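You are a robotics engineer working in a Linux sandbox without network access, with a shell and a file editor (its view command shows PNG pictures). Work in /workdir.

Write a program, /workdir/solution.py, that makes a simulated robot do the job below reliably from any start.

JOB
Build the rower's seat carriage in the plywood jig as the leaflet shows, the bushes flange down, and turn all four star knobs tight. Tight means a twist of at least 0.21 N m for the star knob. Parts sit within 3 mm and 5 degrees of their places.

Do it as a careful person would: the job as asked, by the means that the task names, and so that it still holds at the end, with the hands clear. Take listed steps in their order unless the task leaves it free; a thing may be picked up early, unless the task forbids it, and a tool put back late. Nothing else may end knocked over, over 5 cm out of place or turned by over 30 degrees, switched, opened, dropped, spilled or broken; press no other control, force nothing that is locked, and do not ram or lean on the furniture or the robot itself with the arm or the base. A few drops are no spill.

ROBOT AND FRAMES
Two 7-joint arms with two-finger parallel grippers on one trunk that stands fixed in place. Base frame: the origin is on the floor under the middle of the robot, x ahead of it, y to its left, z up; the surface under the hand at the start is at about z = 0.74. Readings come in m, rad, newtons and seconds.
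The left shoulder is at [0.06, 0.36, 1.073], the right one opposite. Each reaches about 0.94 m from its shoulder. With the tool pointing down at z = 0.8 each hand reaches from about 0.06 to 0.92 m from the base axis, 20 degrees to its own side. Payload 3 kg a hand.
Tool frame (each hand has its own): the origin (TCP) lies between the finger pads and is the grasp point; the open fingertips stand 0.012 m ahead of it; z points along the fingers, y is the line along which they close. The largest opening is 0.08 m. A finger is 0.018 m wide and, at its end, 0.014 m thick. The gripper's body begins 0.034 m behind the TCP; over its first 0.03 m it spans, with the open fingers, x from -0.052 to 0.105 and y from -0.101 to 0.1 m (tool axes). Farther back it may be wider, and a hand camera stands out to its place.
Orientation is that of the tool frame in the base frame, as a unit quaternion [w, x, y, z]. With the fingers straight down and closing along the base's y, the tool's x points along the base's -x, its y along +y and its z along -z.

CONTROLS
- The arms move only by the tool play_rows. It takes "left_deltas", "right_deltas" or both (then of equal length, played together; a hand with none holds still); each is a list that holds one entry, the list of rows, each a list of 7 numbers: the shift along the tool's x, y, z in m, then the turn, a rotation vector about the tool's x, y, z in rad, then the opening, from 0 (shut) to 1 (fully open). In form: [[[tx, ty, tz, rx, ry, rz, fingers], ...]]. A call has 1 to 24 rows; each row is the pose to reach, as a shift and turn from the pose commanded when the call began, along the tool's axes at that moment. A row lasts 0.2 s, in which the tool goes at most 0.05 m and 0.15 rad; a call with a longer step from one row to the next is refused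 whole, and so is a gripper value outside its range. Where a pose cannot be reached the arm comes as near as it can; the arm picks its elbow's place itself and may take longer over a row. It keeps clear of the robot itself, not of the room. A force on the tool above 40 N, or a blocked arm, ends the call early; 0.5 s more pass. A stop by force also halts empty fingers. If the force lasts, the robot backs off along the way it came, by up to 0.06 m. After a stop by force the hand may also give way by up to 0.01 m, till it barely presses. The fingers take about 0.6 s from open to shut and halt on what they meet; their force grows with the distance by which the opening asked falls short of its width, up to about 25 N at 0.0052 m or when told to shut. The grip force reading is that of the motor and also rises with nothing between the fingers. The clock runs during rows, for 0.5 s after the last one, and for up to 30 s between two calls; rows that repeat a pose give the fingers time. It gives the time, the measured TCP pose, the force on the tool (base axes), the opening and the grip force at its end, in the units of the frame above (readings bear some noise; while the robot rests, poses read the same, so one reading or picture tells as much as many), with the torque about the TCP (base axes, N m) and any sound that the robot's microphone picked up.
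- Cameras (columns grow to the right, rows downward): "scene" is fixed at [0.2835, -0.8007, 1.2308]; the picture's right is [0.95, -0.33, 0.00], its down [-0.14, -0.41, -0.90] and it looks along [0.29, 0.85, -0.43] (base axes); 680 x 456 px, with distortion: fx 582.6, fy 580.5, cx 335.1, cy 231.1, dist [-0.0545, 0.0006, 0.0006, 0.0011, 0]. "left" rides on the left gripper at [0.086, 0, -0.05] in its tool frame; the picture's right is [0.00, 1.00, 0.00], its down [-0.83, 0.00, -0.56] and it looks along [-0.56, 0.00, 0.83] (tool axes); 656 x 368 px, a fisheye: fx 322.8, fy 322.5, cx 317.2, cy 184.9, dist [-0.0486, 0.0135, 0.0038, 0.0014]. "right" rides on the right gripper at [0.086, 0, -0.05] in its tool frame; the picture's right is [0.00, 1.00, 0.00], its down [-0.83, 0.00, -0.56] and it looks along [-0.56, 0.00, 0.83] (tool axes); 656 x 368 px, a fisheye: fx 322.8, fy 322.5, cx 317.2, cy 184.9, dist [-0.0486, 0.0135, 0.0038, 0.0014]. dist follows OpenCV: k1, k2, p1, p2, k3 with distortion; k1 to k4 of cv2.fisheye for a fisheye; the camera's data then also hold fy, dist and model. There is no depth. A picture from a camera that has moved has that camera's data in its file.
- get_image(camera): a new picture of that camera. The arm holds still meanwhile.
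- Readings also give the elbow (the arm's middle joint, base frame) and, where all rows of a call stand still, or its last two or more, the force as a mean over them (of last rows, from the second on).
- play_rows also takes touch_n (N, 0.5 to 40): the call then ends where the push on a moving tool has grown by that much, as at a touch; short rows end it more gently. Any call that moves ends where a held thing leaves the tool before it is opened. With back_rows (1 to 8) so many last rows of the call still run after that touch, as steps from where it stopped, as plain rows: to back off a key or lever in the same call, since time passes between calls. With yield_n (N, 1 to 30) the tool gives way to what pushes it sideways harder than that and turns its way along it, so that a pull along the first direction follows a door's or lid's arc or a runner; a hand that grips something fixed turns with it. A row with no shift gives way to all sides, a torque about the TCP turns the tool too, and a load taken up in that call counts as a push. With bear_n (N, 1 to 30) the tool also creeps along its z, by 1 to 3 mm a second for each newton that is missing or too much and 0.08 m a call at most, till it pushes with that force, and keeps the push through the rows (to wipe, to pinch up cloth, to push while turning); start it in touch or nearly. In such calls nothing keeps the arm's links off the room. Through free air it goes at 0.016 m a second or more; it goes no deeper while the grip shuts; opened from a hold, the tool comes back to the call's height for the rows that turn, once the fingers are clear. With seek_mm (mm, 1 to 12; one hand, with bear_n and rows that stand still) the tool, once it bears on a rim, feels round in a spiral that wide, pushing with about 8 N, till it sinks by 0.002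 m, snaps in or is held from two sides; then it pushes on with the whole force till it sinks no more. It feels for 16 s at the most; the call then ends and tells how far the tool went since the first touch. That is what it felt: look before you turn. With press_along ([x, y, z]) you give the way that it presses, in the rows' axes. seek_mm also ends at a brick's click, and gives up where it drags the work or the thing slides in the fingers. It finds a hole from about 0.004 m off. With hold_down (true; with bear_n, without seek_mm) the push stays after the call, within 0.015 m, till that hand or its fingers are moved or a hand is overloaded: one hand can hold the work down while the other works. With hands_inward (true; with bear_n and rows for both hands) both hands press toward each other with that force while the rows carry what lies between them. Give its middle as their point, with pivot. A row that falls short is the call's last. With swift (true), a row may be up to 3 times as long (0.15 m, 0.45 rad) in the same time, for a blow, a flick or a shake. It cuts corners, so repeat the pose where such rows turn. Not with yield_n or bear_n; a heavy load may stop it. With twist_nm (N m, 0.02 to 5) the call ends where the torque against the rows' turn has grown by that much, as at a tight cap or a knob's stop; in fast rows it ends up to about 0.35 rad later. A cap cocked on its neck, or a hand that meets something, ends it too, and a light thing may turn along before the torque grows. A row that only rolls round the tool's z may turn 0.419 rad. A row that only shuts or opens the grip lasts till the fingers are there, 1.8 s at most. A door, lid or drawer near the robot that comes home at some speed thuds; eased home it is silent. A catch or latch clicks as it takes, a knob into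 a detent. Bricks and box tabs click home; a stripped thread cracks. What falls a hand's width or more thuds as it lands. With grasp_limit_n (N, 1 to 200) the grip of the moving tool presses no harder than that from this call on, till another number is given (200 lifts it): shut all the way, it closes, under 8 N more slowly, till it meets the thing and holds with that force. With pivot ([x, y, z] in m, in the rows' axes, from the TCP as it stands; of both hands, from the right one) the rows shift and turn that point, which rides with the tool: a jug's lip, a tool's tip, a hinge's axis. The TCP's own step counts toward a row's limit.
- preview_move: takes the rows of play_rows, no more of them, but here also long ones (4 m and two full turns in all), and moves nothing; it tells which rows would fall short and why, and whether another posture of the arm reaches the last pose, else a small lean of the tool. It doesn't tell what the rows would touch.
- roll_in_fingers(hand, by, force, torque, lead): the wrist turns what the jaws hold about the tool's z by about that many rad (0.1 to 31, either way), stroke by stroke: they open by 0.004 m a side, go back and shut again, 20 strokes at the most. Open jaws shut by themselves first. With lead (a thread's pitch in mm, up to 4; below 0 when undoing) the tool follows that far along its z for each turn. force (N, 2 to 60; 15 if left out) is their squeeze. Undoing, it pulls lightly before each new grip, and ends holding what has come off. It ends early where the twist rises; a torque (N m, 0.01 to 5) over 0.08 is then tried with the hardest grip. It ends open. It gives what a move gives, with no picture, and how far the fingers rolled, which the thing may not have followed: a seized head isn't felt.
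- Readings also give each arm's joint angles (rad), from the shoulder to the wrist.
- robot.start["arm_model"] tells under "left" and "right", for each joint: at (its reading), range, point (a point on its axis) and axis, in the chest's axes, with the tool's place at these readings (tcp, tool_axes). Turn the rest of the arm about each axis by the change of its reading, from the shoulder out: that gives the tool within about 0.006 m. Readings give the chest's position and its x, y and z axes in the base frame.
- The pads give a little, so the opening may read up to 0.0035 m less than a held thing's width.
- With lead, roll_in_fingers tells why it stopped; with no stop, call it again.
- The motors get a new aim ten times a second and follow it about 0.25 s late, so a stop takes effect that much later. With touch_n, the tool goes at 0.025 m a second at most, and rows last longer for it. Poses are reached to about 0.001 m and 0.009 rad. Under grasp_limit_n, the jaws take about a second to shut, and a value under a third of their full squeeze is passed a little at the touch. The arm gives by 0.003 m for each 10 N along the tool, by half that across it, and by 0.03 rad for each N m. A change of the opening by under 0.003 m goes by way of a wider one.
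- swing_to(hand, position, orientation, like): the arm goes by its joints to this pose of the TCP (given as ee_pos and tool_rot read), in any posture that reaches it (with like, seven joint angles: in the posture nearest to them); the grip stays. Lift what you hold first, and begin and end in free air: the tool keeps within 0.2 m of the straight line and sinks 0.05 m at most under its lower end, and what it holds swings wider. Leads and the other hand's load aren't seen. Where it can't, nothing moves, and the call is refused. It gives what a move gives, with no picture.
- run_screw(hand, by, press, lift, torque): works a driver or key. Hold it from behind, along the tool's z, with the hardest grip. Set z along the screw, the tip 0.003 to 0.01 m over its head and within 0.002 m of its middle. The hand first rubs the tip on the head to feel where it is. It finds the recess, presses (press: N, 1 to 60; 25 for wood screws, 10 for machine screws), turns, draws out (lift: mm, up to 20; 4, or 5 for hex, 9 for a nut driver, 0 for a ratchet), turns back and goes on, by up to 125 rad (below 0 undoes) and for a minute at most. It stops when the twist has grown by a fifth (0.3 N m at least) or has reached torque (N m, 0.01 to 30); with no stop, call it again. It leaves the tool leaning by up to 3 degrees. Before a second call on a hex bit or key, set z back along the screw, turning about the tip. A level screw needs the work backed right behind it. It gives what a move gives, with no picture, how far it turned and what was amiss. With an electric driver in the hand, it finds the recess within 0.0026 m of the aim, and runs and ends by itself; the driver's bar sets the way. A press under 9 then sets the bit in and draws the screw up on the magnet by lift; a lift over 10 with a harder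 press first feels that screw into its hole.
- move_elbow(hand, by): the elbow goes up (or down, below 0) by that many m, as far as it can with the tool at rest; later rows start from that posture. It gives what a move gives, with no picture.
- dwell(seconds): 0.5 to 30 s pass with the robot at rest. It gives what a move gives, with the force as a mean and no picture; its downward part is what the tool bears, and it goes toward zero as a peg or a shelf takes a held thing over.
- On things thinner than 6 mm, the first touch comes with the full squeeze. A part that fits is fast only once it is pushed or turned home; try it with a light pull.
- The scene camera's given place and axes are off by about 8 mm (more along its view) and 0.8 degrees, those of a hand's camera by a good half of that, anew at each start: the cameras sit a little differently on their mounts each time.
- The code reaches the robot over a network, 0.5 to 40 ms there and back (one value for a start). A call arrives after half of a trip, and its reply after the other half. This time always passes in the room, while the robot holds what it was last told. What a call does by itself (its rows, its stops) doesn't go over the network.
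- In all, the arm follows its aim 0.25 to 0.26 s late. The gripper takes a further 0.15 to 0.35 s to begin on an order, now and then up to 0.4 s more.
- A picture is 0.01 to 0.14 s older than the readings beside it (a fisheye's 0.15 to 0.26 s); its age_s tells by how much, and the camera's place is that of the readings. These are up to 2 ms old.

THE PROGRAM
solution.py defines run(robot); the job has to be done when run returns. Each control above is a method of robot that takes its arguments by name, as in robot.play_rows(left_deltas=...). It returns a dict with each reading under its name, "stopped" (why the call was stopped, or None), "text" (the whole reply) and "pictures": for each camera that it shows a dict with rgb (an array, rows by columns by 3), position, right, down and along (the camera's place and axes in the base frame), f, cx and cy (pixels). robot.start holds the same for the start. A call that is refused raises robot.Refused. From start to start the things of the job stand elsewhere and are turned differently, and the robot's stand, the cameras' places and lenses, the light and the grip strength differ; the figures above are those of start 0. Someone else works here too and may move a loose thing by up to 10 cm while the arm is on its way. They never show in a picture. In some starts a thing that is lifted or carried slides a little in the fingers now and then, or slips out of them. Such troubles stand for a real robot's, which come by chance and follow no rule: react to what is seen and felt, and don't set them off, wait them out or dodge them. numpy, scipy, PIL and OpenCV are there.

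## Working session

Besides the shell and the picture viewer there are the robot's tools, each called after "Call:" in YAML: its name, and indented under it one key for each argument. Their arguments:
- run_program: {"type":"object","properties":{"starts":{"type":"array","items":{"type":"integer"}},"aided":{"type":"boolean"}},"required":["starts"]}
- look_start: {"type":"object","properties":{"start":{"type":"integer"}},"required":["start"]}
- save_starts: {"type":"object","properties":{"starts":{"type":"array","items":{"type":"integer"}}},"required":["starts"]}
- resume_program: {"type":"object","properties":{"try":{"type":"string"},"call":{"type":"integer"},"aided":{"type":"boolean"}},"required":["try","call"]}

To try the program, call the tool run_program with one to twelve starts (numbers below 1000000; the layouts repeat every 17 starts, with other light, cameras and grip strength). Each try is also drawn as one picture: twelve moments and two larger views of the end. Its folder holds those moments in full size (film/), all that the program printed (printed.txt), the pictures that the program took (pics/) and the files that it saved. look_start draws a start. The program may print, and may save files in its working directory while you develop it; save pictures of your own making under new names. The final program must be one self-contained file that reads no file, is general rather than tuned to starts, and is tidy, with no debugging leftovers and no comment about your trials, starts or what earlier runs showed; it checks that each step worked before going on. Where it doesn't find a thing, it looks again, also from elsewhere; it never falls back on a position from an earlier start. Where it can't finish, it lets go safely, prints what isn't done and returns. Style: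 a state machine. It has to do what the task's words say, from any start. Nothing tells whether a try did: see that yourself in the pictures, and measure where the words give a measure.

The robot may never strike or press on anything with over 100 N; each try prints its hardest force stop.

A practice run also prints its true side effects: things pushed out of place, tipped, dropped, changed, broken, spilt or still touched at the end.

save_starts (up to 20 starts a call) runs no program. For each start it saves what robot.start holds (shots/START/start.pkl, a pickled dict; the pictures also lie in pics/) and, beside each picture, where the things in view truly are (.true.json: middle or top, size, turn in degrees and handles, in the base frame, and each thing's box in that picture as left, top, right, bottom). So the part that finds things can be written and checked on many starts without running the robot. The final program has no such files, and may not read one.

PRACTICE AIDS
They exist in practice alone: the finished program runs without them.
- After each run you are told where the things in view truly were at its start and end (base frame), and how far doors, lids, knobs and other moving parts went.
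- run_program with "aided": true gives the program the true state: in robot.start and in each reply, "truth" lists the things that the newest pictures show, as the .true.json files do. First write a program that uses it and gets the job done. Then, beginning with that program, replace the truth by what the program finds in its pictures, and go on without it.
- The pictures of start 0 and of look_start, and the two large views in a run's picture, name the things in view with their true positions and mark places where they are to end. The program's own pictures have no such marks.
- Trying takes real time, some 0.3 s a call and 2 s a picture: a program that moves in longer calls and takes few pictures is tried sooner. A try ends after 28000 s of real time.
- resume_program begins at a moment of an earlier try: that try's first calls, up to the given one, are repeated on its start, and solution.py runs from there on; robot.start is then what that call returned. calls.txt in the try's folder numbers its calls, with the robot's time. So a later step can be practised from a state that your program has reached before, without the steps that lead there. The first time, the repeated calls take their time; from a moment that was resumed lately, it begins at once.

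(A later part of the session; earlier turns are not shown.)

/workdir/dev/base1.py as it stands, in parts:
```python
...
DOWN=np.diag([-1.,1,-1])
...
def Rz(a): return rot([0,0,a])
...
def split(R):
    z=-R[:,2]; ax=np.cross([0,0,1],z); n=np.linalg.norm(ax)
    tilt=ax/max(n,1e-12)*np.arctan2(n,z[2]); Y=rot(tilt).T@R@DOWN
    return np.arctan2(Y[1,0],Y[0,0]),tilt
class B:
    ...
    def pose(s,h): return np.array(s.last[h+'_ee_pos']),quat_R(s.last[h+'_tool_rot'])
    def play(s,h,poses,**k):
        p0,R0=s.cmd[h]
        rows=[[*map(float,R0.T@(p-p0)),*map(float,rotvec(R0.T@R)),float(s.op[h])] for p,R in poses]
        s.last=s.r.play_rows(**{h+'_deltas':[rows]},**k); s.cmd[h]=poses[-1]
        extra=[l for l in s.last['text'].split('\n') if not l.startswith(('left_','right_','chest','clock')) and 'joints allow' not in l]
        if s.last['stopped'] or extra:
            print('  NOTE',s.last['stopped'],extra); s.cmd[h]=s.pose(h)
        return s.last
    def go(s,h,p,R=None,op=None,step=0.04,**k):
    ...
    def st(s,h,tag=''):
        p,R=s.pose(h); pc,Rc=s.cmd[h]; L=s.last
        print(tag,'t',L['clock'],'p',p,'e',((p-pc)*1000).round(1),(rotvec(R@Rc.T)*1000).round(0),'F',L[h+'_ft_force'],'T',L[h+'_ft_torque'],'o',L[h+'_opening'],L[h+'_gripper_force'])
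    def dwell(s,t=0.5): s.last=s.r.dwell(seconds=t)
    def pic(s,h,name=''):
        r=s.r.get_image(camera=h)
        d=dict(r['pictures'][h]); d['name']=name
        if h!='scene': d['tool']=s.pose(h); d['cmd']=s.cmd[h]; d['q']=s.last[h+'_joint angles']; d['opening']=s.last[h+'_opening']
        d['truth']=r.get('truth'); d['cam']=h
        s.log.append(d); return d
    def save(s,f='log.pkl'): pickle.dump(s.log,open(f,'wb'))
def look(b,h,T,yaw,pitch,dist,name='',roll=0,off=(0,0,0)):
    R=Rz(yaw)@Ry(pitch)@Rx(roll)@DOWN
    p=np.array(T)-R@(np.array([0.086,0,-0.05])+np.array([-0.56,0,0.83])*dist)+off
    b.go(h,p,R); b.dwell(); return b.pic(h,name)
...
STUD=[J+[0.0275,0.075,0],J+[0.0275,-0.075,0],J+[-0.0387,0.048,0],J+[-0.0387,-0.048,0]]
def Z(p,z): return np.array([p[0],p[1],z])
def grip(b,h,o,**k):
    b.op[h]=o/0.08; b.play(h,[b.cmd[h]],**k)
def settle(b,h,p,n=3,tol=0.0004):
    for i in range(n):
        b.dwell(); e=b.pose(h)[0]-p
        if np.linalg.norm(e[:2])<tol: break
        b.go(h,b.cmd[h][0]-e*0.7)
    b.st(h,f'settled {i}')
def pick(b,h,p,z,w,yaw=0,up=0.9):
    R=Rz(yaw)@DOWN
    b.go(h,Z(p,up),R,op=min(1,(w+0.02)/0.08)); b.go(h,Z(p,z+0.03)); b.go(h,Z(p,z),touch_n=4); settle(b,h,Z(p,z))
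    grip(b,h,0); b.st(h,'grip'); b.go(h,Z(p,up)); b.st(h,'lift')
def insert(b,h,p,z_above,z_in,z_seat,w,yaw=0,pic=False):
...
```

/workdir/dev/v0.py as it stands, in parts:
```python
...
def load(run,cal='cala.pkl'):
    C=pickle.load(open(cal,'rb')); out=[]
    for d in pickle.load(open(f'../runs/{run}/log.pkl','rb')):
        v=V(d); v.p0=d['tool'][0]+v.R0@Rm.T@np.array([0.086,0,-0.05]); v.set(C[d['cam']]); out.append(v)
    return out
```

View /workdir/pics/a.png

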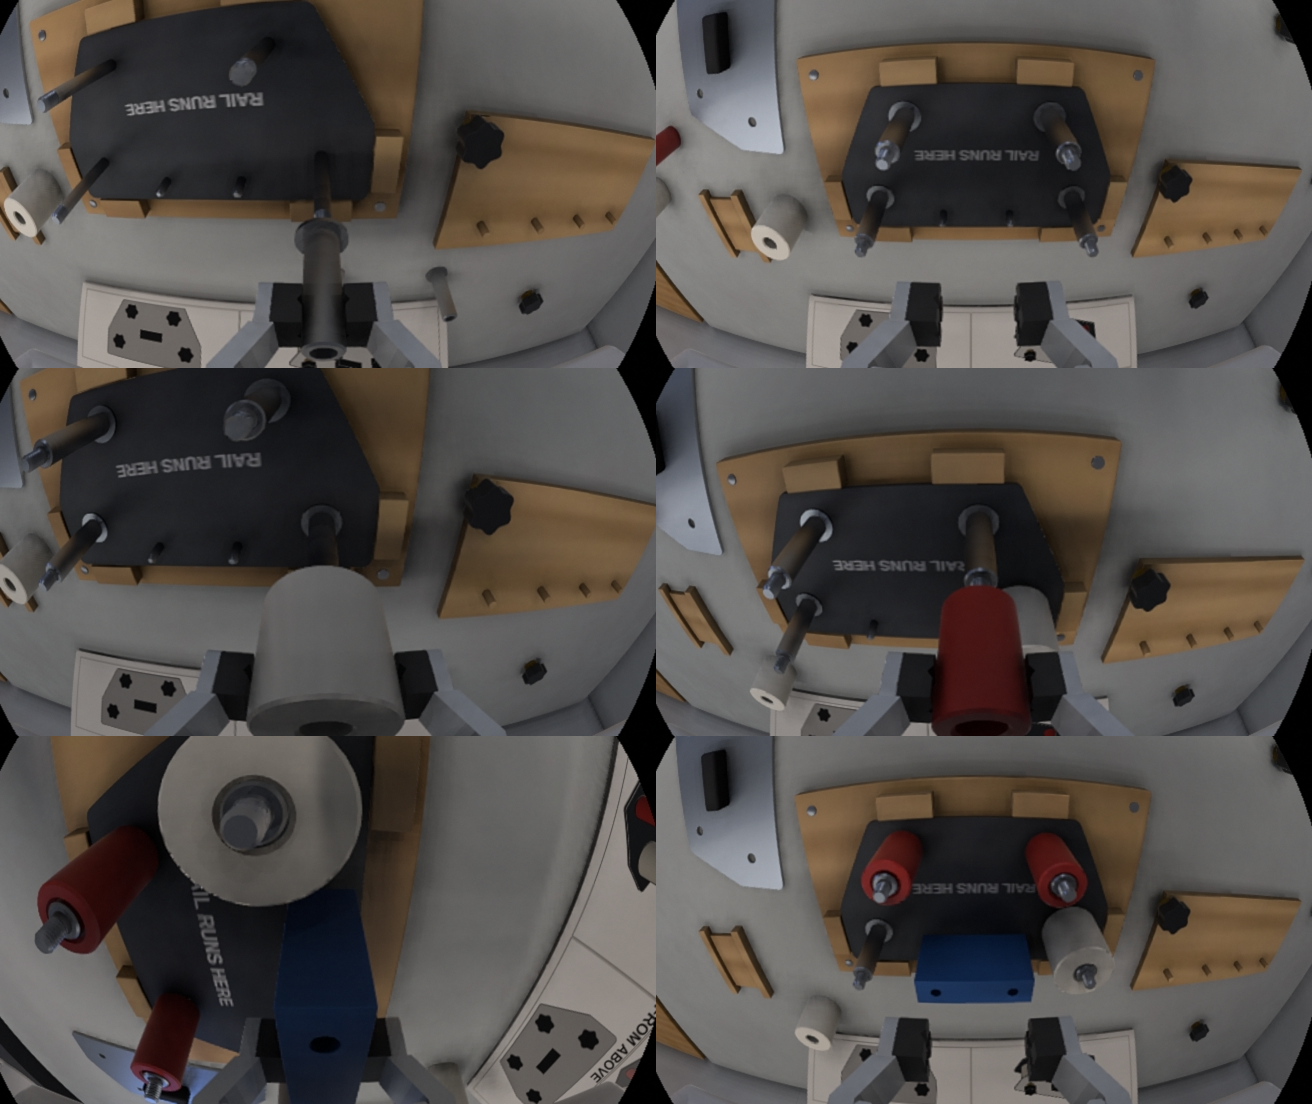

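View /workdir/pics/b.png

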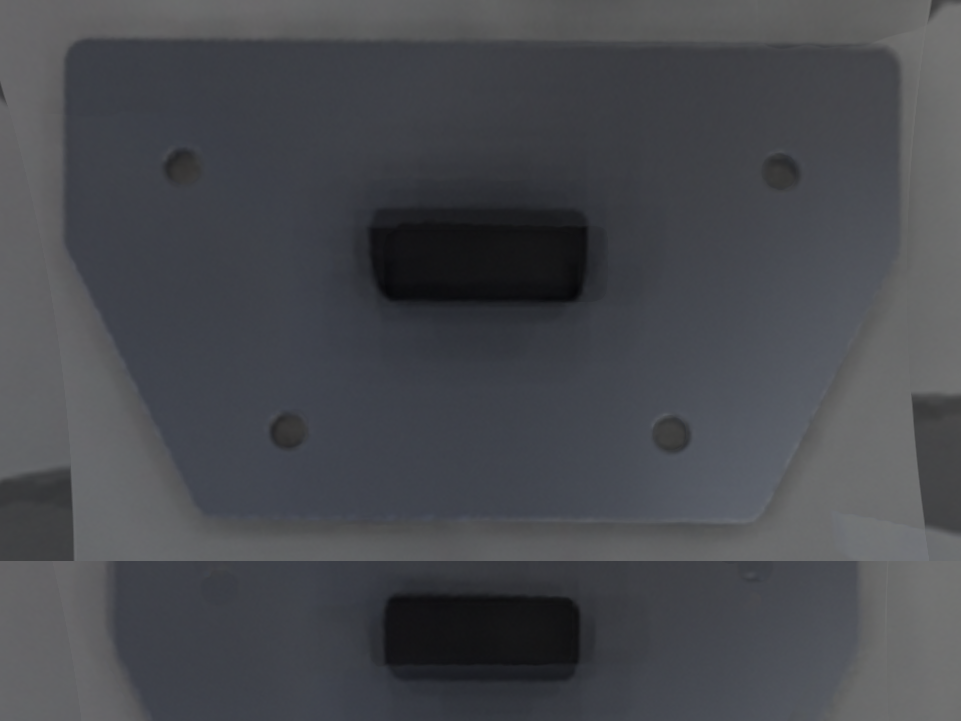

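```bash
cd /workdir; sed -i "s/print('  NOTE',s.last\['stopped'\],extra)/print('  NOTE',[e.replace('the force on the tool changed by as much as was asked; the commanded pose now lies on the row','TOUCH').split(\"'s line\")[0] for e in extra])/" dev/base1.py; cat dev/base1.py > solution.py; cat >> solution.py <<'E'
def extra(r): return [l for l in r['text'].split('\n') if not l.startswith(('left_','right_','chest','clock'))]
def run(robot):
    b=B(robot)
    h='right'
    a=np.radians(81.6)
    pick(b,h,np.array([0.5425,-0.161])+0.0026*np.array([np.cos(a),np.sin(a)]),0.7585,0.016,yaw=np.radians(171.6))
    b.dwell(); b.pic(h,'cover held')
    insert(b,h,J+[0.0019,0.0006,0],0.848,0.838,0.8325,0.016,yaw=np.pi/2,pic=True)
    look(b,h,[0.657,0.05,0.82],0,0,0.2,'cover')
    b.go(h,[0.40,-0.45,1.05],DOWN)
    h='left'
    for k,(p,z,yaw,off) in enumerate([((0.506,0.336),0.758,17,(0,0,0)),((0.672,0.222),0.767,9,(0.0015,0,0)),((0.672,0.539),0.758,-37,(0,0.003,0))]):
        print('knob',k)
        pick(b,h,p,z,0.032,yaw=np.radians(yaw))
        q=STUD[[0,2,3][k]]+off+[0,0.0006,0]
        b.go(h,Z(q,0.9),Rz(0.6)@DOWN); b.go(h,Z(q,0.849)); settle(b,h,Z(q,0.849)); b.pic(h,'knob')
        b.go(h,Z(b.cmd[h][0],0.83),touch_n=3,step=0.002); b.st(h,'touch')
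        if k==2:
            b.play(h,[b.cmd[h]]*4,bear_n=5,seek_mm=4); b.cmd[h]=b.pose(h); b.st(h,'seek')
        for i in range(3):
            b.last=robot.roll_in_fingers(hand=h,by=[6,31,31][i],force=15,torque=0.3,lead=1.25); print(extra(b.last)); b.cmd[h]=b.pose(h); b.st(h,'roll')
            b.pic(h,'rolled')
            if b.last['stopped']: break
        grip(b,h,0.042); b.go(h,Z(b.cmd[h][0],0.9)); b.go(h,Z(b.cmd[h][0],0.9),DOWN)
    look(b,h,[0.657,0.05,0.82],0,-0.3,0.2,'knobs')
    b.save()
E
```

```text
(no output)
```

Call:
resume_program:
  try: "006_start0"
  call: 220

```text
start 0: the program ran to its end; ended at 726 s after 117 calls; force stops 3, the hardest at 42 N; side effects: none; picture: runs/007_start0/film.png
truly, at the start (base frame, m): flanged bush middle [0.817, 0.137, 0.766], turned -84.0 degrees; large roller middle [0.721, -0.137, 0.764], turned -103.0 degrees; flanged bush middle [0.823, 0.236, 0.766], turned -45.0 degrees; large roller middle [0.697, -0.369, 0.764], turned -116.0 degrees; flanged bush middle [0.622, 0.321, 0.766], turned -81.0 degrees; small roller middle [0.507, -0.319, 0.764], turned 84.0 degrees; flanged bush middle [0.454, 0.038, 0.766], turned -142.0 degrees; small roller middle [0.625, -0.282, 0.764], turned 167.0 degrees; seat block middle [0.457, 0.194, 0.766], turned 17.0 degrees; cover plate middle [0.542, -0.161, 0.751], turned -8.0 degrees; star knob middle [0.672, 0.222, 0.76], turned 9.0 degrees; star knob middle [0.886, 0.384, 0.751], turned -174.0 degrees; star knob middle [0.672, 0.539, 0.751], turned 143.0 degrees; star knob middle [0.506, 0.336, 0.751], turned -163.0 degrees; peg board middle [0.72, 0.345, 0.752], turned -90.0 degrees; plate rest middle [0.745, -0.23, 0.746], turned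 -90.0 degrees
truly, at the end (base frame, m): large roller middle [0.813, -0.126, 0.764], turned -101.0 degrees; flanged bush middle [0.619, 0.003, 0.788], turned -45.0 degrees; small roller middle [0.619, 0.099, 0.788], turned 98.0 degrees; flanged bush middle [0.684, -0.025, 0.788], turned -143.0 degrees; small roller middle [0.625, -0.282, 0.764], turned 167.0 degrees; seat block middle [0.67, 0.051, 0.773], turned -89.0 degrees; cover plate middle [0.657, 0.051, 0.825], turned -90.0 degrees; star knob middle [0.672, 0.222, 0.76], turned 9.0 degrees; star knob middle [0.886, 0.384, 0.751], turned -174.0 degrees; star knob middle [0.619, 0.003, 0.829], turned -6.0 degrees; star knob middle [0.685, 0.125, 0.829], turned 2.0 degrees; axle plate middle [0.657, 0.05, 0.789], turned -90.0 degrees; plate rest middle [0.745, -0.23, 0.746], turned -90.0 degrees; leaflet middle [0.956, 0.045, 0.873], turned -90.0 degrees; peg board middle [0.72, 0.345, 0.752], turned -90.0 degrees
stops so far: 3, the hardest at 42 N']
  NOTE ['stops so far: 3, the hardest at 42 N']
  NOTE ['stops so far: 3, the hardest at 42 N']
  NOTE ['stops so far: 3, the hardest at 42 N']
  NOTE ['stops so far: 3, the hardest at 42 N']
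  NOTE ['stops so far: 3, the hardest at 42 N']
settled 2 t 555.7 p [0.6719 0.5396 0.7584] e [0. 0. 0.] [0. 0. 0.] F [-0.1, 0.5, 0.2] T [0.01, 0.02, -0.01] o 0.0516 0.0
  NOTE ['stops so far: 3, the hardest at 42 N']
grip t 557.1 p [0.6718 0.5396 0.7582] e [0. 0. 0.] [0. 0. 0.] F [-0.1, 0.2, -0.3] T [-0.02, -0.02, 0.0] o 0.0281 25.1
  NOTE ['stops so far: 3, the hardest at 42 N']
lift t 558.6 p [0.6707 0.5397 0.8993] e [0. 0. 0.] [0. 0. 0.] F [0.4, 0.3, 0.5] T [0.03, 0.02, 0.02] o 0.0281 25.1
  NOTE ['stops so far: 3, the hardest at 42 N']
  NOTE ['stops so far: 3, the hardest at 42 N']
  NOTE ['stops so far: 3, the hardest at 42 N']
  NOTE ['stops so far: 3, the hardest at 42 N']
  NOTE ['stops so far: 3, the hardest at 42 N']
settled 2 t 568.2 p [0.619  0.0059 0.8487] e [0. 0. 0.] [0. 0. 0.] F [0.1, 0.1, -0.7] T [0.0, 0.0, -0.01] o 0.0281 25.7
  NOTE ['stops so far: 3, the hardest at 42 N', 'stopped in row 5 (left hand): TOUCH']
touch t 569.7 p [0.6189 0.003  0.8427] e [0. 0. 0.] [0. 0. 0.] F [0.7, -2.3, -2.0] T [0.05, -0.07, -0.01] o 0.0281 24.6
  NOTE ['the left tool went since the first touch: [0.0001, -0.0002, 0.0]', 'stops so far: 3, the hardest at 42 N', 'stopped in row 4 (left hand): it sank and bears again, or is held from two sides; the commanded pose is now the measured one']
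seek t 574.2 p [0.619  0.0028 0.8427] e [0. 0. 0.] [0. 0. 0.] F [0.8, -0.1, 1.1] T [0.02, 0.01, 0.01] o 0.0281 24.9
['stops so far: 3, the hardest at 42 N', 'fingers rolled: 6.004', 'strokes: 3']
roll t 593.6 p [0.6184 0.0027 0.8418] e [0. 0. 0.] [0. 0. 0.] F [0.1, -1.0, 0.9] T [0.0, 0.03, -0.02] o 0.0446 0.0
['stops so far: 3, the hardest at 42 N', 'fingers rolled: 17.802', 'strokes: 7']
roll t 658.1 p [0.6186 0.0026 0.8394] e [0. 0. 0.] [0. 0. 0.] F [0.4, -1.3, -0.5] T [0.0, 0.0, -0.01] o 0.0446 0.2
['stops so far: 3, the hardest at 42 N', 'fingers rolled: 10.821', 'strokes: 6', 'stopped: the twist at the wrist rose to the torque asked for']
roll t 717.6 p [0.6184 0.0025 0.8376] e [0. 0. 0.] [0. 0. 0.] F [-0.4, -0.3, 1.1] T [-0.02, 0.02, 0.0] o 0.0447 0.1
  NOTE ['stops so far: 3, the hardest at 42 N']
  NOTE ['stops so far: 3, the hardest at 42 N']
  NOTE ['stops so far: 3, the hardest at 42 N']
  NOTE ['stops so far: 3, the hardest at 42 N']
```

```bash
cd /workdir; grep -vE "^(lift|open)" runs/007_*/printed.txt | sed -E 's/ +/ /g' | cut -c1-420 | head -120
```

```text
 NOTE ['stops so far: 1, the hardest at 40 N']
 NOTE ['stops so far: 1, the hardest at 40 N']
 NOTE ['stops so far: 1, the hardest at 40 N']
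 NOTE ['stops so far: 1, the hardest at 40 N']
 NOTE ['stops so far: 1, the hardest at 40 N']
settled 1 t 318.4 p [ 0.5428 -0.1587 0.7587] e [ 0. -0.1 0. ] [0. 0. 0.] F [0.5, -0.1, 0.4] T [0.0, -0.01, 0.01] o 0.036 0.0
 NOTE ['stops so far: 1, the hardest at 40 N']
grip t 319.6 p [ 0.5427 -0.1587 0.7587] e [0. 0. 0.] [0. 0. 0.] F [-2.2, -1.0, 3.5] T [-0.05, 0.21, 0.07] o 0.0181 25.2
 NOTE ['stops so far: 1, the hardest at 40 N']
 NOTE ['stops so far: 1, the hardest at 40 N']
 NOTE ['stops so far: 1, the hardest at 40 N']
 NOTE ['stops so far: 1, the hardest at 40 N']
 NOTE ['stops so far: 1, the hardest at 40 N']
 NOTE ['stops so far: 1, the hardest at 40 N']
settled 2 t 331.0 p [0.6595 0.0512 0.8482] e [0. 0. 0.] [0. 0. 0.] F [0.8, -0.4, -2.8] T [0.0, -0.02, 0.02] o 0.0181 25.3
 NOTE ['stops so far: 1, the hardest at 40 N']
in t 332.6 p [0.6604 0.0499 0.8378] e [0. 0. 0.] [0. 0. 0.] F [0.5, 0.8, -2.9] T [0.01, 0.01, -0.04] o 0.0181 25.2
 NOTE ['stops so far: 1, the hardest at 40 N', 'stopped in row 3 (right hand): TOUCH']
seat t 333.9 p [0.6603 0.0507 0.8334] e [0. 0. 0.] [0. 0. 0.] F [-0.3, 0.0, -3.4] T [-0.01, 0.0, 0.01] o 0.0181 25.3
 NOTE ['stops so far: 1, the hardest at 40 N']
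 NOTE ['stops so far: 1, the hardest at 40 N']
 NOTE ['stops so far: 1, the hardest at 40 N']
 NOTE ['stops so far: 1, the hardest at 40 N']
knob 0
 NOTE ['stops so far: 1, the hardest at 40 N']
 NOTE ['stops so far: 1, the hardest at 40 N']
 NOTE ['stops so far: 1, the hardest at 40 N']
 NOTE ['stops so far: 1, the hardest at 40 N']
 NOTE ['stops so far: 1, the hardest at 40 N']
 NOTE ['stops so far: 1, the hardest at 40 N']
settled 2 t 354.7 p [0.5059 0.3357 0.7581] e [0. 0. 0.] [0. 0. 0.] F [-0.1, -1.0, -0.3] T [0.01, 0.01, 0.04] o 0.052 0.0
 NOTE ['stops so far: 1, the hardest at 40 N']
grip t 356.4 p [0.5061 0.3357 0.7581] e [0. 0. 0.] [0. 0. 0.] F [0.3, 0.2, -0.8] T [0.01, -0.04, 0.02] o 0.0282 24.9
 NOTE ['stops so far: 1, the hardest at 40 N']
 NOTE ['stops so far: 1, the hardest at 40 N']
 NOTE ['stops so far: 1, the hardest at 40 N']
 NOTE ['stops so far: 1, the hardest at 40 N']
 NOTE ['stops so far: 1, the hardest at 40 N']
settled 2 t 365.1 p [0.6852 0.1259 0.8492] e [0.5 0.2 0.1] [0. 0. 0.] F [0.7, 0.8, -0.5] T [0.01, 0.0, -0.03] o 0.0282 25.4
 NOTE ['stops so far: 1, the hardest at 40 N', 'stopped in row 6 (left hand): TOUCH']
touch t 366.9 p [0.6848 0.1251 0.843 ] e [0. 0. 0.] [0. 0. 0.] F [0.0, 0.7, 0.3] T [0.03, 0.06, -0.01] o 0.0282 25.3
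['stops so far: 1, the hardest at 40 N', 'fingers rolled: 6.004', 'strokes: 3']
roll t 386.1 p [0.6844 0.1248 0.8418] e [0. 0. 0.] [0. 0. 0.] F [-0.4, 0.4, -0.2] T [0.01, 0.01, 0.01] o 0.0445 0.1
['stops so far: 1, the hardest at 40 N', 'fingers rolled: 17.628', 'strokes: 7']
roll t 451.0 p [0.6842 0.125 0.8395] e [0. 0. 0.] [0. 0. 0.] F [-0.2, -0.2, -0.3] T [0.02, 0.02, -0.01] o 0.0445 0.0
['stops so far: 1, the hardest at 40 N', 'fingers rolled: 11.275', 'strokes: 6', 'stopped: the twist at the wrist rose to the torque asked for']
roll t 509.8 p [0.6846 0.1248 0.8387] e [0. 0. 0.] [0. 0. 0.] F [0.2, 0.1, 1.1] T [0.01, -0.01, -0.01] o 0.0447 0.0
 NOTE ['stops so far: 1, the hardest at 40 N']
 NOTE ['stops so far: 1, the hardest at 40 N']
 NOTE ['stops so far: 1, the hardest at 40 N']
knob 1
 NOTE ['stops so far: 1, the hardest at 40 N']
 NOTE ['stops so far: 2, the hardest at 40 N', 'stopped in row 3 (left hand): the force on the tool passed its limit at 40 N (the readings are from after the stop); the commanded pose is now the measured one']
 NOTE ['stops so far: 2, the hardest at 40 N', 'stopped in row 1 (left hand): TOUCH']
 NOTE ['stops so far: 2, the hardest at 40 N']
 NOTE ['stops so far: 3, the hardest at 42 N', 'stopped in row 1 (left hand): the force on the tool passed its limit at 42 N (the readings are from after the stop); the commanded pose is now the measured one']
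 NOTE ['stops so far: 3, the hardest at 42 N']
settled 2 t 524.6 p [0.6789 0.2168 0.794 ] e [0. 0. 0.] [0. 0. 0.] F [2.4, -6.5, 30.3] T [-2.08, 0.18, 0.11] o 0.0517 0.0
 NOTE ['stops so far: 3, the hardest at 42 N']
grip t 526.0 p [0.6785 0.2164 0.7937] e [0. 0. 0.] [0. 0. 0.] F [1.0, -6.9, 30.1] T [-2.04, 0.13, 0.12] o 0.0 17.7
 NOTE ['stops so far: 3, the hardest at 42 N']
 NOTE ['stops so far: 3, the hardest at 42 N']
 NOTE ['stops so far: 3, the hardest at 42 N']
 NOTE ['stops so far: 3, the hardest at 42 N']
 NOTE ['stops so far: 3, the hardest at 42 N']
 NOTE ['stops so far: 3, the hardest at 42 N']
settled 2 t 534.9 p [0.6213 0.0986 0.8492] e [0. 0. 0.] [0. 0. 0.] F [-1.4, 0.2, -0.5] T [-0.02, -0.01, 0.01] o 0.0 17.2
 NOTE ['stops so far: 3, the hardest at 42 N', 'stopped in row 9 (left hand): TOUCH']
touch t 537.2 p [0.6209 0.0987 0.8377] e [0. 0. 0.] [0. 0. 0.] F [0.5, 1.0, -0.7] T [-0.03, 0.03, 0.03] o 0.0 17.6
['stops so far: 3, the hardest at 42 N', 'fingers rolled: 0.0', 'strokes: 0', 'stopped: the jaws are shut, and hold nothing']
roll t 539.2 p [0.621 0.0986 0.8377] e [0. 0. 0.] [0. 0. 0.] F [0.1, -0.3, -0.5] T [0.02, -0.03, 0.0] o 0.0 17.1
 NOTE ['stops so far: 3, the hardest at 42 N']
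 NOTE ['stops so far: 3, the hardest at 42 N']
 NOTE ['stops so far: 3, the hardest at 42 N']
knob 2
 NOTE ['stops so far: 3, the hardest at 42 N']
 NOTE ['stops so far: 3, the hardest at 42 N']
 NOTE ['stops so far: 3, the hardest at 42 N']
 NOTE ['stops so far: 3, the hardest at 42 N']
 NOTE ['stops so far: 3, the hardest at 42 N']
 NOTE ['stops so far: 3, the hardest at 42 N']
settled 2 t 555.7 p [0.6719 0.5396 0.7584] e [0. 0. 0.] [0. 0. 0.] F [-0.1, 0.5, 0.2] T [0.01, 0.02, -0.01] o 0.0516 0.0
 NOTE ['stops so far: 3, the hardest at 42 N']
grip t 557.1 p [0.6718 0.5396 0.7582] e [0. 0. 0.] [0. 0. 0.] F [-0.1, 0.2, -0.3] T [-0.02, -0.02, 0.0] o 0.0281 25.1
 NOTE ['stops so far: 3, the hardest at 42 N']
 NOTE ['stops so far: 3, the hardest at 42 N']
 NOTE ['stops so far: 3, the hardest at 42 N']
 NOTE ['stops so far: 3, the hardest at 42 N']
 NOTE ['stops so far: 3, the hardest at 42 N']
 NOTE ['stops so far: 3, the hardest at 42 N']
settled 2 t 568.2 p [0.619 0.0059 0.8487] e [0. 0. 0.] [0. 0. 0.] F [0.1, 0.1, -0.7] T [0.0, 0.0, -0.01] o 0.0281 25.7
 NOTE ['stops so far: 3, the hardest at 42 N', 'stopped in row 5 (left hand): TOUCH']
touch t 569.7 p [0.6189 0.003 0.8427] e [0. 0. 0.] [0. 0. 0.] F [0.7, -2.3, -2.0] T [0.05, -0.07, -0.01] o 0.0281 24.6
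 NOTE ['the left tool went since the first touch: [0.0001, -0.0002, 0.0]', 'stops so far: 3, the hardest at 42 N', 'stopped in row 4 (left hand): it sank and bears again, or is held from two sides; the commanded pose is now the measured one']
seek t 574.2 p [0.619 0.0028 0.8427] e [0. 0. 0.] [0. 0. 0.] F [0.8, -0.1, 1.1] T [0.02, 0.01, 0.01] o 0.0281 24.9
['stops so far: 3, the hardest at 42 N', 'fingers rolled: 6.004', 'strokes: 3']
roll t 593.6 p [0.6184 0.0027 0.8418] e [0. 0. 0.] [0. 0. 0.] F [0.1, -1.0, 0.9] T [0.0, 0.03, -0.02] o 0.0446 0.0
['stops so far: 3, the hardest at 42 N', 'fingers rolled: 17.802', 'strokes: 7']
roll t 658.1 p [0.6186 0.0026 0.8394] e [0. 0. 0.] [0. 0. 0.] F [0.4, -1.3, -0.5] T [0.0, 0.0, -0.01] o 0.0446 0.2
['stops so far: 3, the hardest at 42 N', 'fingers rolled: 10.821', 'strokes: 6', 'stopped: the twist at the wrist rose to the torque asked for']
roll t 717.6 p [0.6184 0.0025 0.8376] e [0. 0. 0.] [0. 0. 0.] F [-0.4, -0.3, 1.1] T [-0.02, 0.02, 0.0] o 0.0447 0.1
 NOTE ['stops so far: 3, the hardest at 42 N']
 NOTE ['stops so far: 3, the hardest at 42 N']
 NOTE ['stops so far: 3, the hardest at 42 N']
 NOTE ['stops so far: 3, the hardest at 42 N']
```

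```bash
mkdir -p /workdir/src; cd /workdir/src; cat > m0_head.py <<'E'
"""Builds the rower's seat carriage in its jig.

The hand cameras are calibrated on the jig, and every thing on the table is found by matching
the edges of its model in several pictures. A state machine then takes the parts in the
leaflet's order: it picks each one, sets it up again first if it lies badly, mounts it and
checks the result. Lengths are in metres and angles in radians, in the robot's base frame.
"""
from dataclasses import dataclass, field
from functools import cached_property, lru_cache
from itertools import product

import cv2
import numpy as np
from scipy.spatial.transform import Rotation

TABLE_Z = 0.74
HANDS = ("left", "right")
SIDE = {"left": 1, "right": -1}
X, Y, Z = np.eye(3)
DOWN = np.diag([-1.0, 1.0, -1.0])


class Trouble(Exception):
    """A step did not work; the state machine decides how to go on."""
E
cat > m1_geometry.py <<'E'
# ---------------------------------------------------------------------------------------------
# Geometry

def turn(vector):
    """The rotation matrix of a rotation vector."""
    return cv2.Rodrigues(np.asarray(vector, float))[0]


def turn_vector(matrix):
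    return Rotation.from_matrix(matrix).as_rotvec()


def unit(vectors):
    return vectors / (np.linalg.norm(vectors, axis=-1, keepdims=True) + 1e-12)


def wrap(angle, middle=0.0):
    return (angle - middle + np.pi) % (2 * np.pi) - np.pi + middle


def swing(a, b):
    """The shortest rotation vector that takes the direction a to b."""
    axis = np.cross(a, b)
    return unit(axis) * np.arctan2(np.linalg.norm(axis), np.dot(a, b))


def angle_between(a, b):
    return np.arccos(np.clip(np.dot(a, b), -1, 1))


@dataclass(frozen=True, eq=False)
class Pose:
    p: np.ndarray
    R: np.ndarray = field(default_factory=lambda: np.eye(3))

    def __matmul__(self, other):
        return Pose(self.apply(other.p), self.R @ other.R)

    def inverse(self):
        return Pose(-self.R.T @ self.p, self.R.T)

    def apply(self, points):
        return points @ self.R.T + self.p

    def local(self, points):
        return (points - self.p) @ self.R

    def moved(self, shift):
        return Pose(self.p + shift, self.R)

    def turned(self, vector, about):
        rotation = turn(vector)
        return Pose(about + rotation @ (self.p - about), rotation @ self.R)

    def backed(self, distance):
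        """The pose drawn back along its own z."""
        return self.moved(-distance * self.R[:, 2])


def tool_down(yaw=0.0, pitch=0.0):
    """A tool orientation with the fingers down; a positive pitch raises the camera's side."""
    return turn(yaw * Z) @ turn(pitch * Y) @ DOWN


def circle(radius, x=0.0, y=0.0, corners=40):
    angles = np.arange(corners) * 2 * np.pi / corners
    return np.column_stack([x + radius * np.cos(angles), y + radius * np.sin(angles)])


def rectangle(x0, x1, y0, y1):
    return np.array([[x0, y0], [x1, y0], [x1, y1], [x0, y1]])


def rounded(outline, radius):
    """A convex outline with its corners rounded."""
    points = []
    for before, corner, after in zip(np.roll(outline, 1, 0), outline, np.roll(outline, -1, 0)):
        a, b = unit(before - corner), unit(after - corner)
        half = angle_between(a, b) / 2
        centre = corner + unit(a + b) * radius / np.sin(half)
        angles = np.arctan2(a[0], -a[1]) + np.linspace(0, np.pi - 2 * half, 5)
        points += list(centre + radius * np.column_stack([np.cos(angles), np.sin(angles)]))
    return np.array(points)


def walk(outline, spacing):
    """Evenly spread points on an anticlockwise outline, with their outward normals."""
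    sides = np.roll(outline, -1, 0) - outline
    lengths = np.linalg.norm(sides, axis=1)
    ends = np.cumsum(lengths)
    count = max(10, int(ends[-1] / spacing))
    way = (np.arange(count) + 0.5) * ends[-1] / count
    side = np.searchsorted(ends, way)
    along = unit(sides)[side]
    points = outline[side] + along * (way - ends[side] + lengths[side])[:, None]
    return np.pad(points, ((0, 0), (0, 1))), np.cross(np.pad(along, ((0, 0), (0, 1))), Z)


class Solid:
    """A prism along z over an outline, with bevelled rims and through holes if given.

    Its edges are rows of point, tangent, the normals of the two faces that meet there, and the
    weight that the edge has when both faces are in view. Distances and shadows use its hull.
    """

    def __init__(self, outline, z0, z1, bevel=0.0, holes=(), spacing=0.003):
        self.z0, self.z1 = z0, z1
        hull = cv2.convexHull(outline.astype(np.float32))[:, 0].astype(float)
        sides = unit(np.roll(hull, -1, 0) - hull)
        self.normals = sides[::1 + len(hull) // 21, ::-1] * [1, -1]
        self.offsets = (hull @ self.normals.T).max(0)
        self.corners = np.array([[*point, z] for point in outline[::1 + len(outline) // 21]
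                                 for z in (z0, z1)])
        rows = []
        points, out = walk(outline, spacing)
        for z, up in ((z0, -Z), (z1, Z)):
            along = np.cross(Z, out)
            if bevel:
                slope = unit(out + up)
                rows.append((points + z * Z - bevel * out, along, up, slope, 0.5))
                rows.append((points + z * Z - bevel * up, along, slope, out, 0.0))
            else:
                rows.append((points + z * Z, along, up, out, 0.5))
            for hole in holes:
                rim, across = walk(hole, min(spacing, 0.003))
                rows.append((rim + z * Z, np.cross(Z, across), up, up, 1.0))
        faces = np.cross(np.pad(unit(np.roll(outline, -1, 0) - outline), ((0, 0), (0, 1))), Z)
        before = np.roll(faces, 1, 0)
        sharp = 0.5 * ((faces * before).sum(1, keepdims=True) < 0.5)
        count = int((z1 - z0) / spacing)
        for z in z0 + (np.arange(count) + 0.5) * (z1 - z0) / max(count, 1):
            rows.append((np.pad(outline, ((0, 0), (0, 1))) + z * Z, Z, before, faces, sharp))
        self.edges = np.vstack([
            np.hstack([np.broadcast_to(part, (len(row[0]), 3 if i < 4 else 1))
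                       for i, part in enumerate(row)]) for row in rows])

    def distance(self, points):
        side = (points[:, :2] @ self.normals.T - self.offsets).max(1)
        end = np.maximum(self.z0 - points[:, 2], points[:, 2] - self.z1)
        return (np.hypot(np.maximum(side, 0), np.maximum(end, 0))
                + np.minimum(np.maximum(side, end), 0))

    def hides(self, points, eye, shrink):
        """Which of the points the solid, made smaller all round, hides from the eye."""
        rays = eye - points
        slope = np.hstack([rays[:, :2] @ self.normals.T, rays[:, 2:], -rays[:, 2:]]) + 1e-12
        room = np.hstack([self.offsets - points[:, :2] @ self.normals.T,
                          self.z1 - points[:, 2:], points[:, 2:] - self.z0]) - shrink
        way = room / slope
        enter = np.where(slope < 0, way, 0).max(1, initial=0)
        return enter < np.where(slope > 0, way, 1).min(1, initial=1)


class Shape:
    """A rigid body made of solids."""

    def __init__(self, *solids, marks=()):
        self.solids = solids
        self.corners = np.vstack([solid.corners for solid in solids])
        self.middle = (self.corners.min(0) + self.corners.max(0)) / 2
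        self.radius = np.linalg.norm(self.corners - self.middle, axis=1).max()
        self.edges = np.vstack([solid.edges for solid in solids] + list(marks))
        cells = np.unique(np.round(self.edges[:, :3] / 0.005), axis=0, return_index=True)[1]
        self.skin = np.vstack([self.corners, self.edges[cells, :3]])

    def distance(self, points):
        return np.min([solid.distance(points) for solid in self.solids], axis=0)

    def hides(self, points, eye, shrink):
        return np.any([solid.hides(points, eye, shrink) for solid in self.solids], axis=0)

    def edges_seen(self, eye):
        """Points, tangents and weights of the edges that show from the eye."""
        rays = eye - self.edges[:, :3]
        first = np.einsum("ij,ij->i", rays, self.edges[:, 6:9]) > 0
        second = np.einsum("ij,ij->i", rays, self.edges[:, 9:12]) > 0
        weights = (first != second) + (first & second) * self.edges[:, 12]
        shown = np.flatnonzero(weights)
        if len(self.solids) > 1:
            shown = shown[~self.hides(self.edges[shown, :3], eye, 0.0006)]
        return self.edges[shown, :3], self.edges[shown, 3:6], weights[shown]


@dataclass(eq=False)
class Body:
    """A shape at a pose."""
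    shape: Shape
    pose: Pose

    @property
    def middle(self):
        return self.pose.apply(self.shape.middle)

    def distance(self, points):
        return self.shape.distance(self.pose.local(points))

    def gap(self, other, enough=0.03):
        """The distance to another body; beyond what is enough, just that."""
        gap = enough
        for a, b in ((self, other), (other, self)):
            if b.distance(a.middle[None])[0] > a.shape.radius + enough:
                return enough
        for a, b in ((self, other), (other, self)):
            points = a.pose.apply(a.shape.skin)
            points = points[np.linalg.norm(points - b.middle, axis=1) < b.shape.radius + enough]
            if len(points):
                gap = min(gap, b.distance(points).min())
        return gap
E
cat > m4_arm.py <<'E'
# ---------------------------------------------------------------------------------------------
# Arms

class Kinematics:
    """One arm's chain of joints, to tell beforehand what it can reach and where its links go."""

    STRETCHED = 0.60
    MARGIN = 0.08

    def __init__(self, model, chest, side):
        self.side = side
        self.zero = np.array(model["at"])
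        self.axes = unit(np.array(model["axis"])) @ chest.R.T
        self.points = chest.apply(np.array(model["point"]))
        self.tool = chest @ Pose(np.array(model["tcp"]), np.array(model["tool_axes"]).T)
        self.low, self.high = np.array(model["range"]).T + [[self.MARGIN], [-self.MARGIN]]
        self.low[3] = self.STRETCHED

    def forward(self, angles):
        """The tool's pose, and a point on each joint's axis with that axis."""
        R, p = np.eye(3), np.zeros(3)
        points, axes = np.empty((7, 3)), np.empty((7, 3))
        for i, change in enumerate(angles - self.zero):
            points[i], axes[i] = R @ self.points[i] + p, R @ self.axes[i]
            R = R @ turn(self.axes[i] * change)
            p = points[i] - R @ self.points[i]
        return Pose(p, R) @ self.tool, points, axes

    def bearing(self, point):
        return np.arctan2(point[1] - self.points[0, 1], point[0] - self.points[0, 0])

    def yaw_and_lean(self, pose):
        """A tool orientation as a yaw, on the wrist's own branch, and a lean from straight down."""
        lean = swing(-Z, pose.R[:, 2])
        level = turn(-lean) @ pose.R @ DOWN
        middle = self.bearing(pose.p) + self.side * (self.low[6] + self.high[6]) / 2
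        return wrap(np.arctan2(level[1, 0], level[0, 0]), middle), lean

    def solve(self, pose, angles=None):
        """Joint angles for the pose, from given ones or from the elbow-up posture, or None."""
        if np.linalg.norm(pose.backed(0.207).p - self.points[0]) > 0.81:
            return None
        if angles is None:
            bearing = self.bearing(pose.p)
            wrist = self.side * (self.yaw_and_lean(pose)[0] - bearing)
            angles = np.array([-self.side * bearing, 0.3, 0, 1.8, 0, 1.1, wrist])
        for _ in range(25):
            tool, points, axes = self.forward(angles)
            error = np.r_[pose.p - tool.p, 0.3 * cv2.Rodrigues(pose.R @ tool.R.T)[0].ravel()]
            if np.linalg.norm(error) < 0.0005:
                return angles if np.all((self.low < angles) & (angles < self.high)) else None
            jacobian = np.vstack([np.cross(axes, tool.p - points).T, 0.3 * axes.T])
            step = jacobian.T @ np.linalg.solve(jacobian @ jacobian.T + 2e-4 * np.eye(6), error)
            angles = angles + step * min(1, 0.5 / np.abs(step).max())
        return None

    def links(self, angles):
        """Centres and radii of balls that hold the elbow, the forearm and the wrist."""
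        tool, points, _ = self.forward(angles)
        forearm = np.linspace(points[3], points[5], 6)
        wrist = [(points[5] + points[6]) / 2, tool.backed(0.16).p, tool.backed(0.22).p]
        return np.vstack([forearm, wrist]), np.array([0.085] * 5 + [0.075, 0.06, 0.055, 0.06])

    def line(self, start, goal, step=0.04):
        """Evenly spaced poses from the start (left out) to the goal."""
        (yaw0, lean0), (yaw1, lean1) = self.yaw_and_lean(start), self.yaw_and_lean(goal)
        count = int(max(np.linalg.norm(goal.p - start.p) / step,
                        (abs(yaw1 - yaw0) + np.linalg.norm(lean1 - lean0)) / 0.14)) + 1
        return [Pose(start.p + share * (goal.p - start.p),
                     turn(lean0 + share * (lean1 - lean0)) @ tool_down(yaw0 + share * (yaw1 - yaw0)))
                for share in np.arange(1, count + 1) / count]
E
cat > ../dev/build.py <<'E'
import sys,glob
def build(files,out):
    open(out,'w').write('\n\n'.join(open(f).read() for f in files))
if __name__=='__main__':
    build(sys.argv[2:],sys.argv[1])
E
cat > ../dev/collect.py <<'E'
import pickle,time
def run(robot):
    st=robot.start
    chest=Pose(np.array(st['chest position']),np.array(st['chest axes']).T)
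    K={h:Kinematics(st['arm_model'][h],chest,SIDE[h]) for h in HANDS}
    S={'last':st}; log=[]
    def pose(h):
        q=S['last'][h+'_tool_rot']; return Pose(np.array(S['last'][h+'_ee_pos']),Rotation.from_quat([*q[1:],q[0]]).as_matrix())
    aim={h:pose(h) for h in HANDS}
    def go(h,goal):
        P=K[h].line(aim[h],goal)
        for i in range(0,len(P),20):
            inv=aim[h].inverse(); rows=[[*map(float,(inv@p).p),*map(float,turn_vector((inv@p).R)),1.0] for p in P[i:i+20]]
            S['last']=robot.play_rows(**{h+'_deltas':[rows]}); aim[h]=P[i:i+20][-1]
            ex=[l for l in S['last']['text'].split('\n') if 'reach' in l or 'stopped' in l]
            if ex: print(h,goal.p,ex); aim[h]=pose(h); return
    def pic(h,name):
        S['last']=robot.dwell(seconds=0.5); r=robot.get_image(camera=h); d=dict(r['pictures'][h]); p=pose(h)
        d.update(name=name,cam=h,tool=(p.p,p.R),opening=S['last'][h+'_opening'],truth=r.get('truth'),q=S['last'][h+'_joint angles']); log.append(d)
        q=K[h].solve(p)
        return d
    park={h:Pose(np.array([0.36,SIDE[h]*0.36,1.05]),DOWN) for h in HANDS}
    go('right',park['right'])
    for y in(0.15,-0.05):
        go('left',Pose(np.array([0.53,y,1.0]),tool_down(0,0.15))); pic('left','find')
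    J=[np.array(t['centre']) for d in log for t in d['truth'] if t['name']=='axle plate'][0]*[1,1,0]
    for h in HANDS:
        sg=SIDE[h]
        for yaw,pitch,dist,off in [(0,0.3,0.21,(0,0)),(0,0,0.21,(-0.02,0.09)),(0,0,0.21,(-0.02,-0.07)),(0,-0.3,0.24,(0,0)),(0.8,0.1,0.21,(-0.02,0.02)),(-0.8,0.1,0.21,(0,0)),(-1.6,0.0,0.21,(0,0)),(-1.6,0.1,0.21,(-0.09,0)),(-2.4,0.3,0.21,(0,0)),(-3.1,0.35,0.21,(0,0))]:
            R=tool_down(sg*yaw,pitch)
            P=Pose(J+[off[0],off[1]*sg,0.765]-R@(np.array([0.086,0,-0.05])+np.array([-0.56,0,0.83])*dist),R)
            if K[h].solve(P) is None: print('skip cal',h,yaw,pitch); continue
            go(h,P); pic(h,'cal')
        go(h,Pose(aim[h].p*[1,1,0]+[-0.05,sg*0.05,0.97],aim[h].R))
        for i,dy in enumerate((0.09,0.27,0.43)):
            for dx in (0.07,-0.10,-0.27)[::1 if i%2==0 else -1]:
                for pitch,back in((0.25,0),(0.1,0.03),(0,0.06),(0,0.1)):
                    P=Pose(J+[dx-back,sg*dy,0.99],tool_down(0,pitch))
                    if K[h].solve(P) is not None: go(h,P); pic(h,'survey'); break
        go(h,park[h])
    pickle.dump(log,open('log.pkl','wb'))
E
cd /workdir; python3 dev/build.py solution.py src/m0_head.py src/m1_geometry.py src/m4_arm.py dev/collect.py; python3 - <<'E'
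import pickle,time,numpy as np
from solution import *
st=pickle.load(open('shots/0/start.pkl','rb'))
chest=Pose(np.array(st['chest position']),np.array(st['chest axes']).T)
K={h:Kinematics(st['arm_model'][h],chest,SIDE[h]) for h in HANDS}
np.set_printoptions(precision=2,suppress=True)
L=pickle.load(open('runs/005_start0/log.pkl','rb'))
t=time.time()
for d in L[::4]:
    k=K[d['cam']]; P=Pose(*d['tool']); f=k.forward(np.array(d['q']))[0]
    print(((f.p-P.p)*1000),np.array(d['q']),k.solve(P))
print(time.time()-t); print(rounded(rectangle(0,1,0,1),0.1)[:6])
E
```

```text
[0.09 0.4  0.07] [0.32 0.78 0.16 1.34 0.01 1.29 0.45] [0.43 0.78 0.01 1.34 0.12 1.3  0.39]
[0.56 0.68 0.32] [ 0.37  0.71  0.11  1.51 -0.09  0.93  0.5 ] [0.45 0.71 0.   1.51 0.   0.93 0.45]
[-0.37  0.17 -0.37] [ 0.67  0.6  -0.08  1.65 -0.19  1.04  0.71] [ 0.63  0.6  -0.04  1.64 -0.21  1.05  0.72]
[0.2  0.6  0.09] [ 0.21  0.58  0.26  1.76 -0.19  0.83 -1.04] [ 0.44  0.56  0.    1.76 -0.    0.81 -1.16]
[-0.04  0.25  0.05] [ 0.09  0.54  0.42  1.93 -0.7   0.54 -2.13] [ 0.59  0.49 -0.1   1.97 -0.24  0.43 -2.43]
[ 0.01  0.35 -0.1 ] [ 0.66  0.92  0.1   1.15 -0.09  1.08  0.77] [ 0.73  0.91 -0.    1.15  0.    1.08  0.73]
[-0.38  0.85 -0.41] [ 0.61  0.4   0.08  1.76 -0.04  0.99  0.7 ] [ 0.68  0.39 -0.    1.76 -0.    0.99  0.68]
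[-0.09  1.03 -0.13] [ 0.72  0.47 -0.13  1.93  0.23  0.77  1.34] [0.57 0.46 0.03 1.93 0.13 0.76 1.41]
[0.4  0.11 0.13] [ 0.64  1.03  0.14  0.92 -0.42  1.48 -0.78] [ 0.73  1.02 -0.04  0.93 -0.27  1.45 -0.83]
0.03293943405151367
[[-0.    0.1 ]
 [ 0.01  0.06]
 [ 0.03  0.03]
 [ 0.06  0.01]
 [ 0.1  -0.  ]
 [ 0.9  -0.  ]]
```

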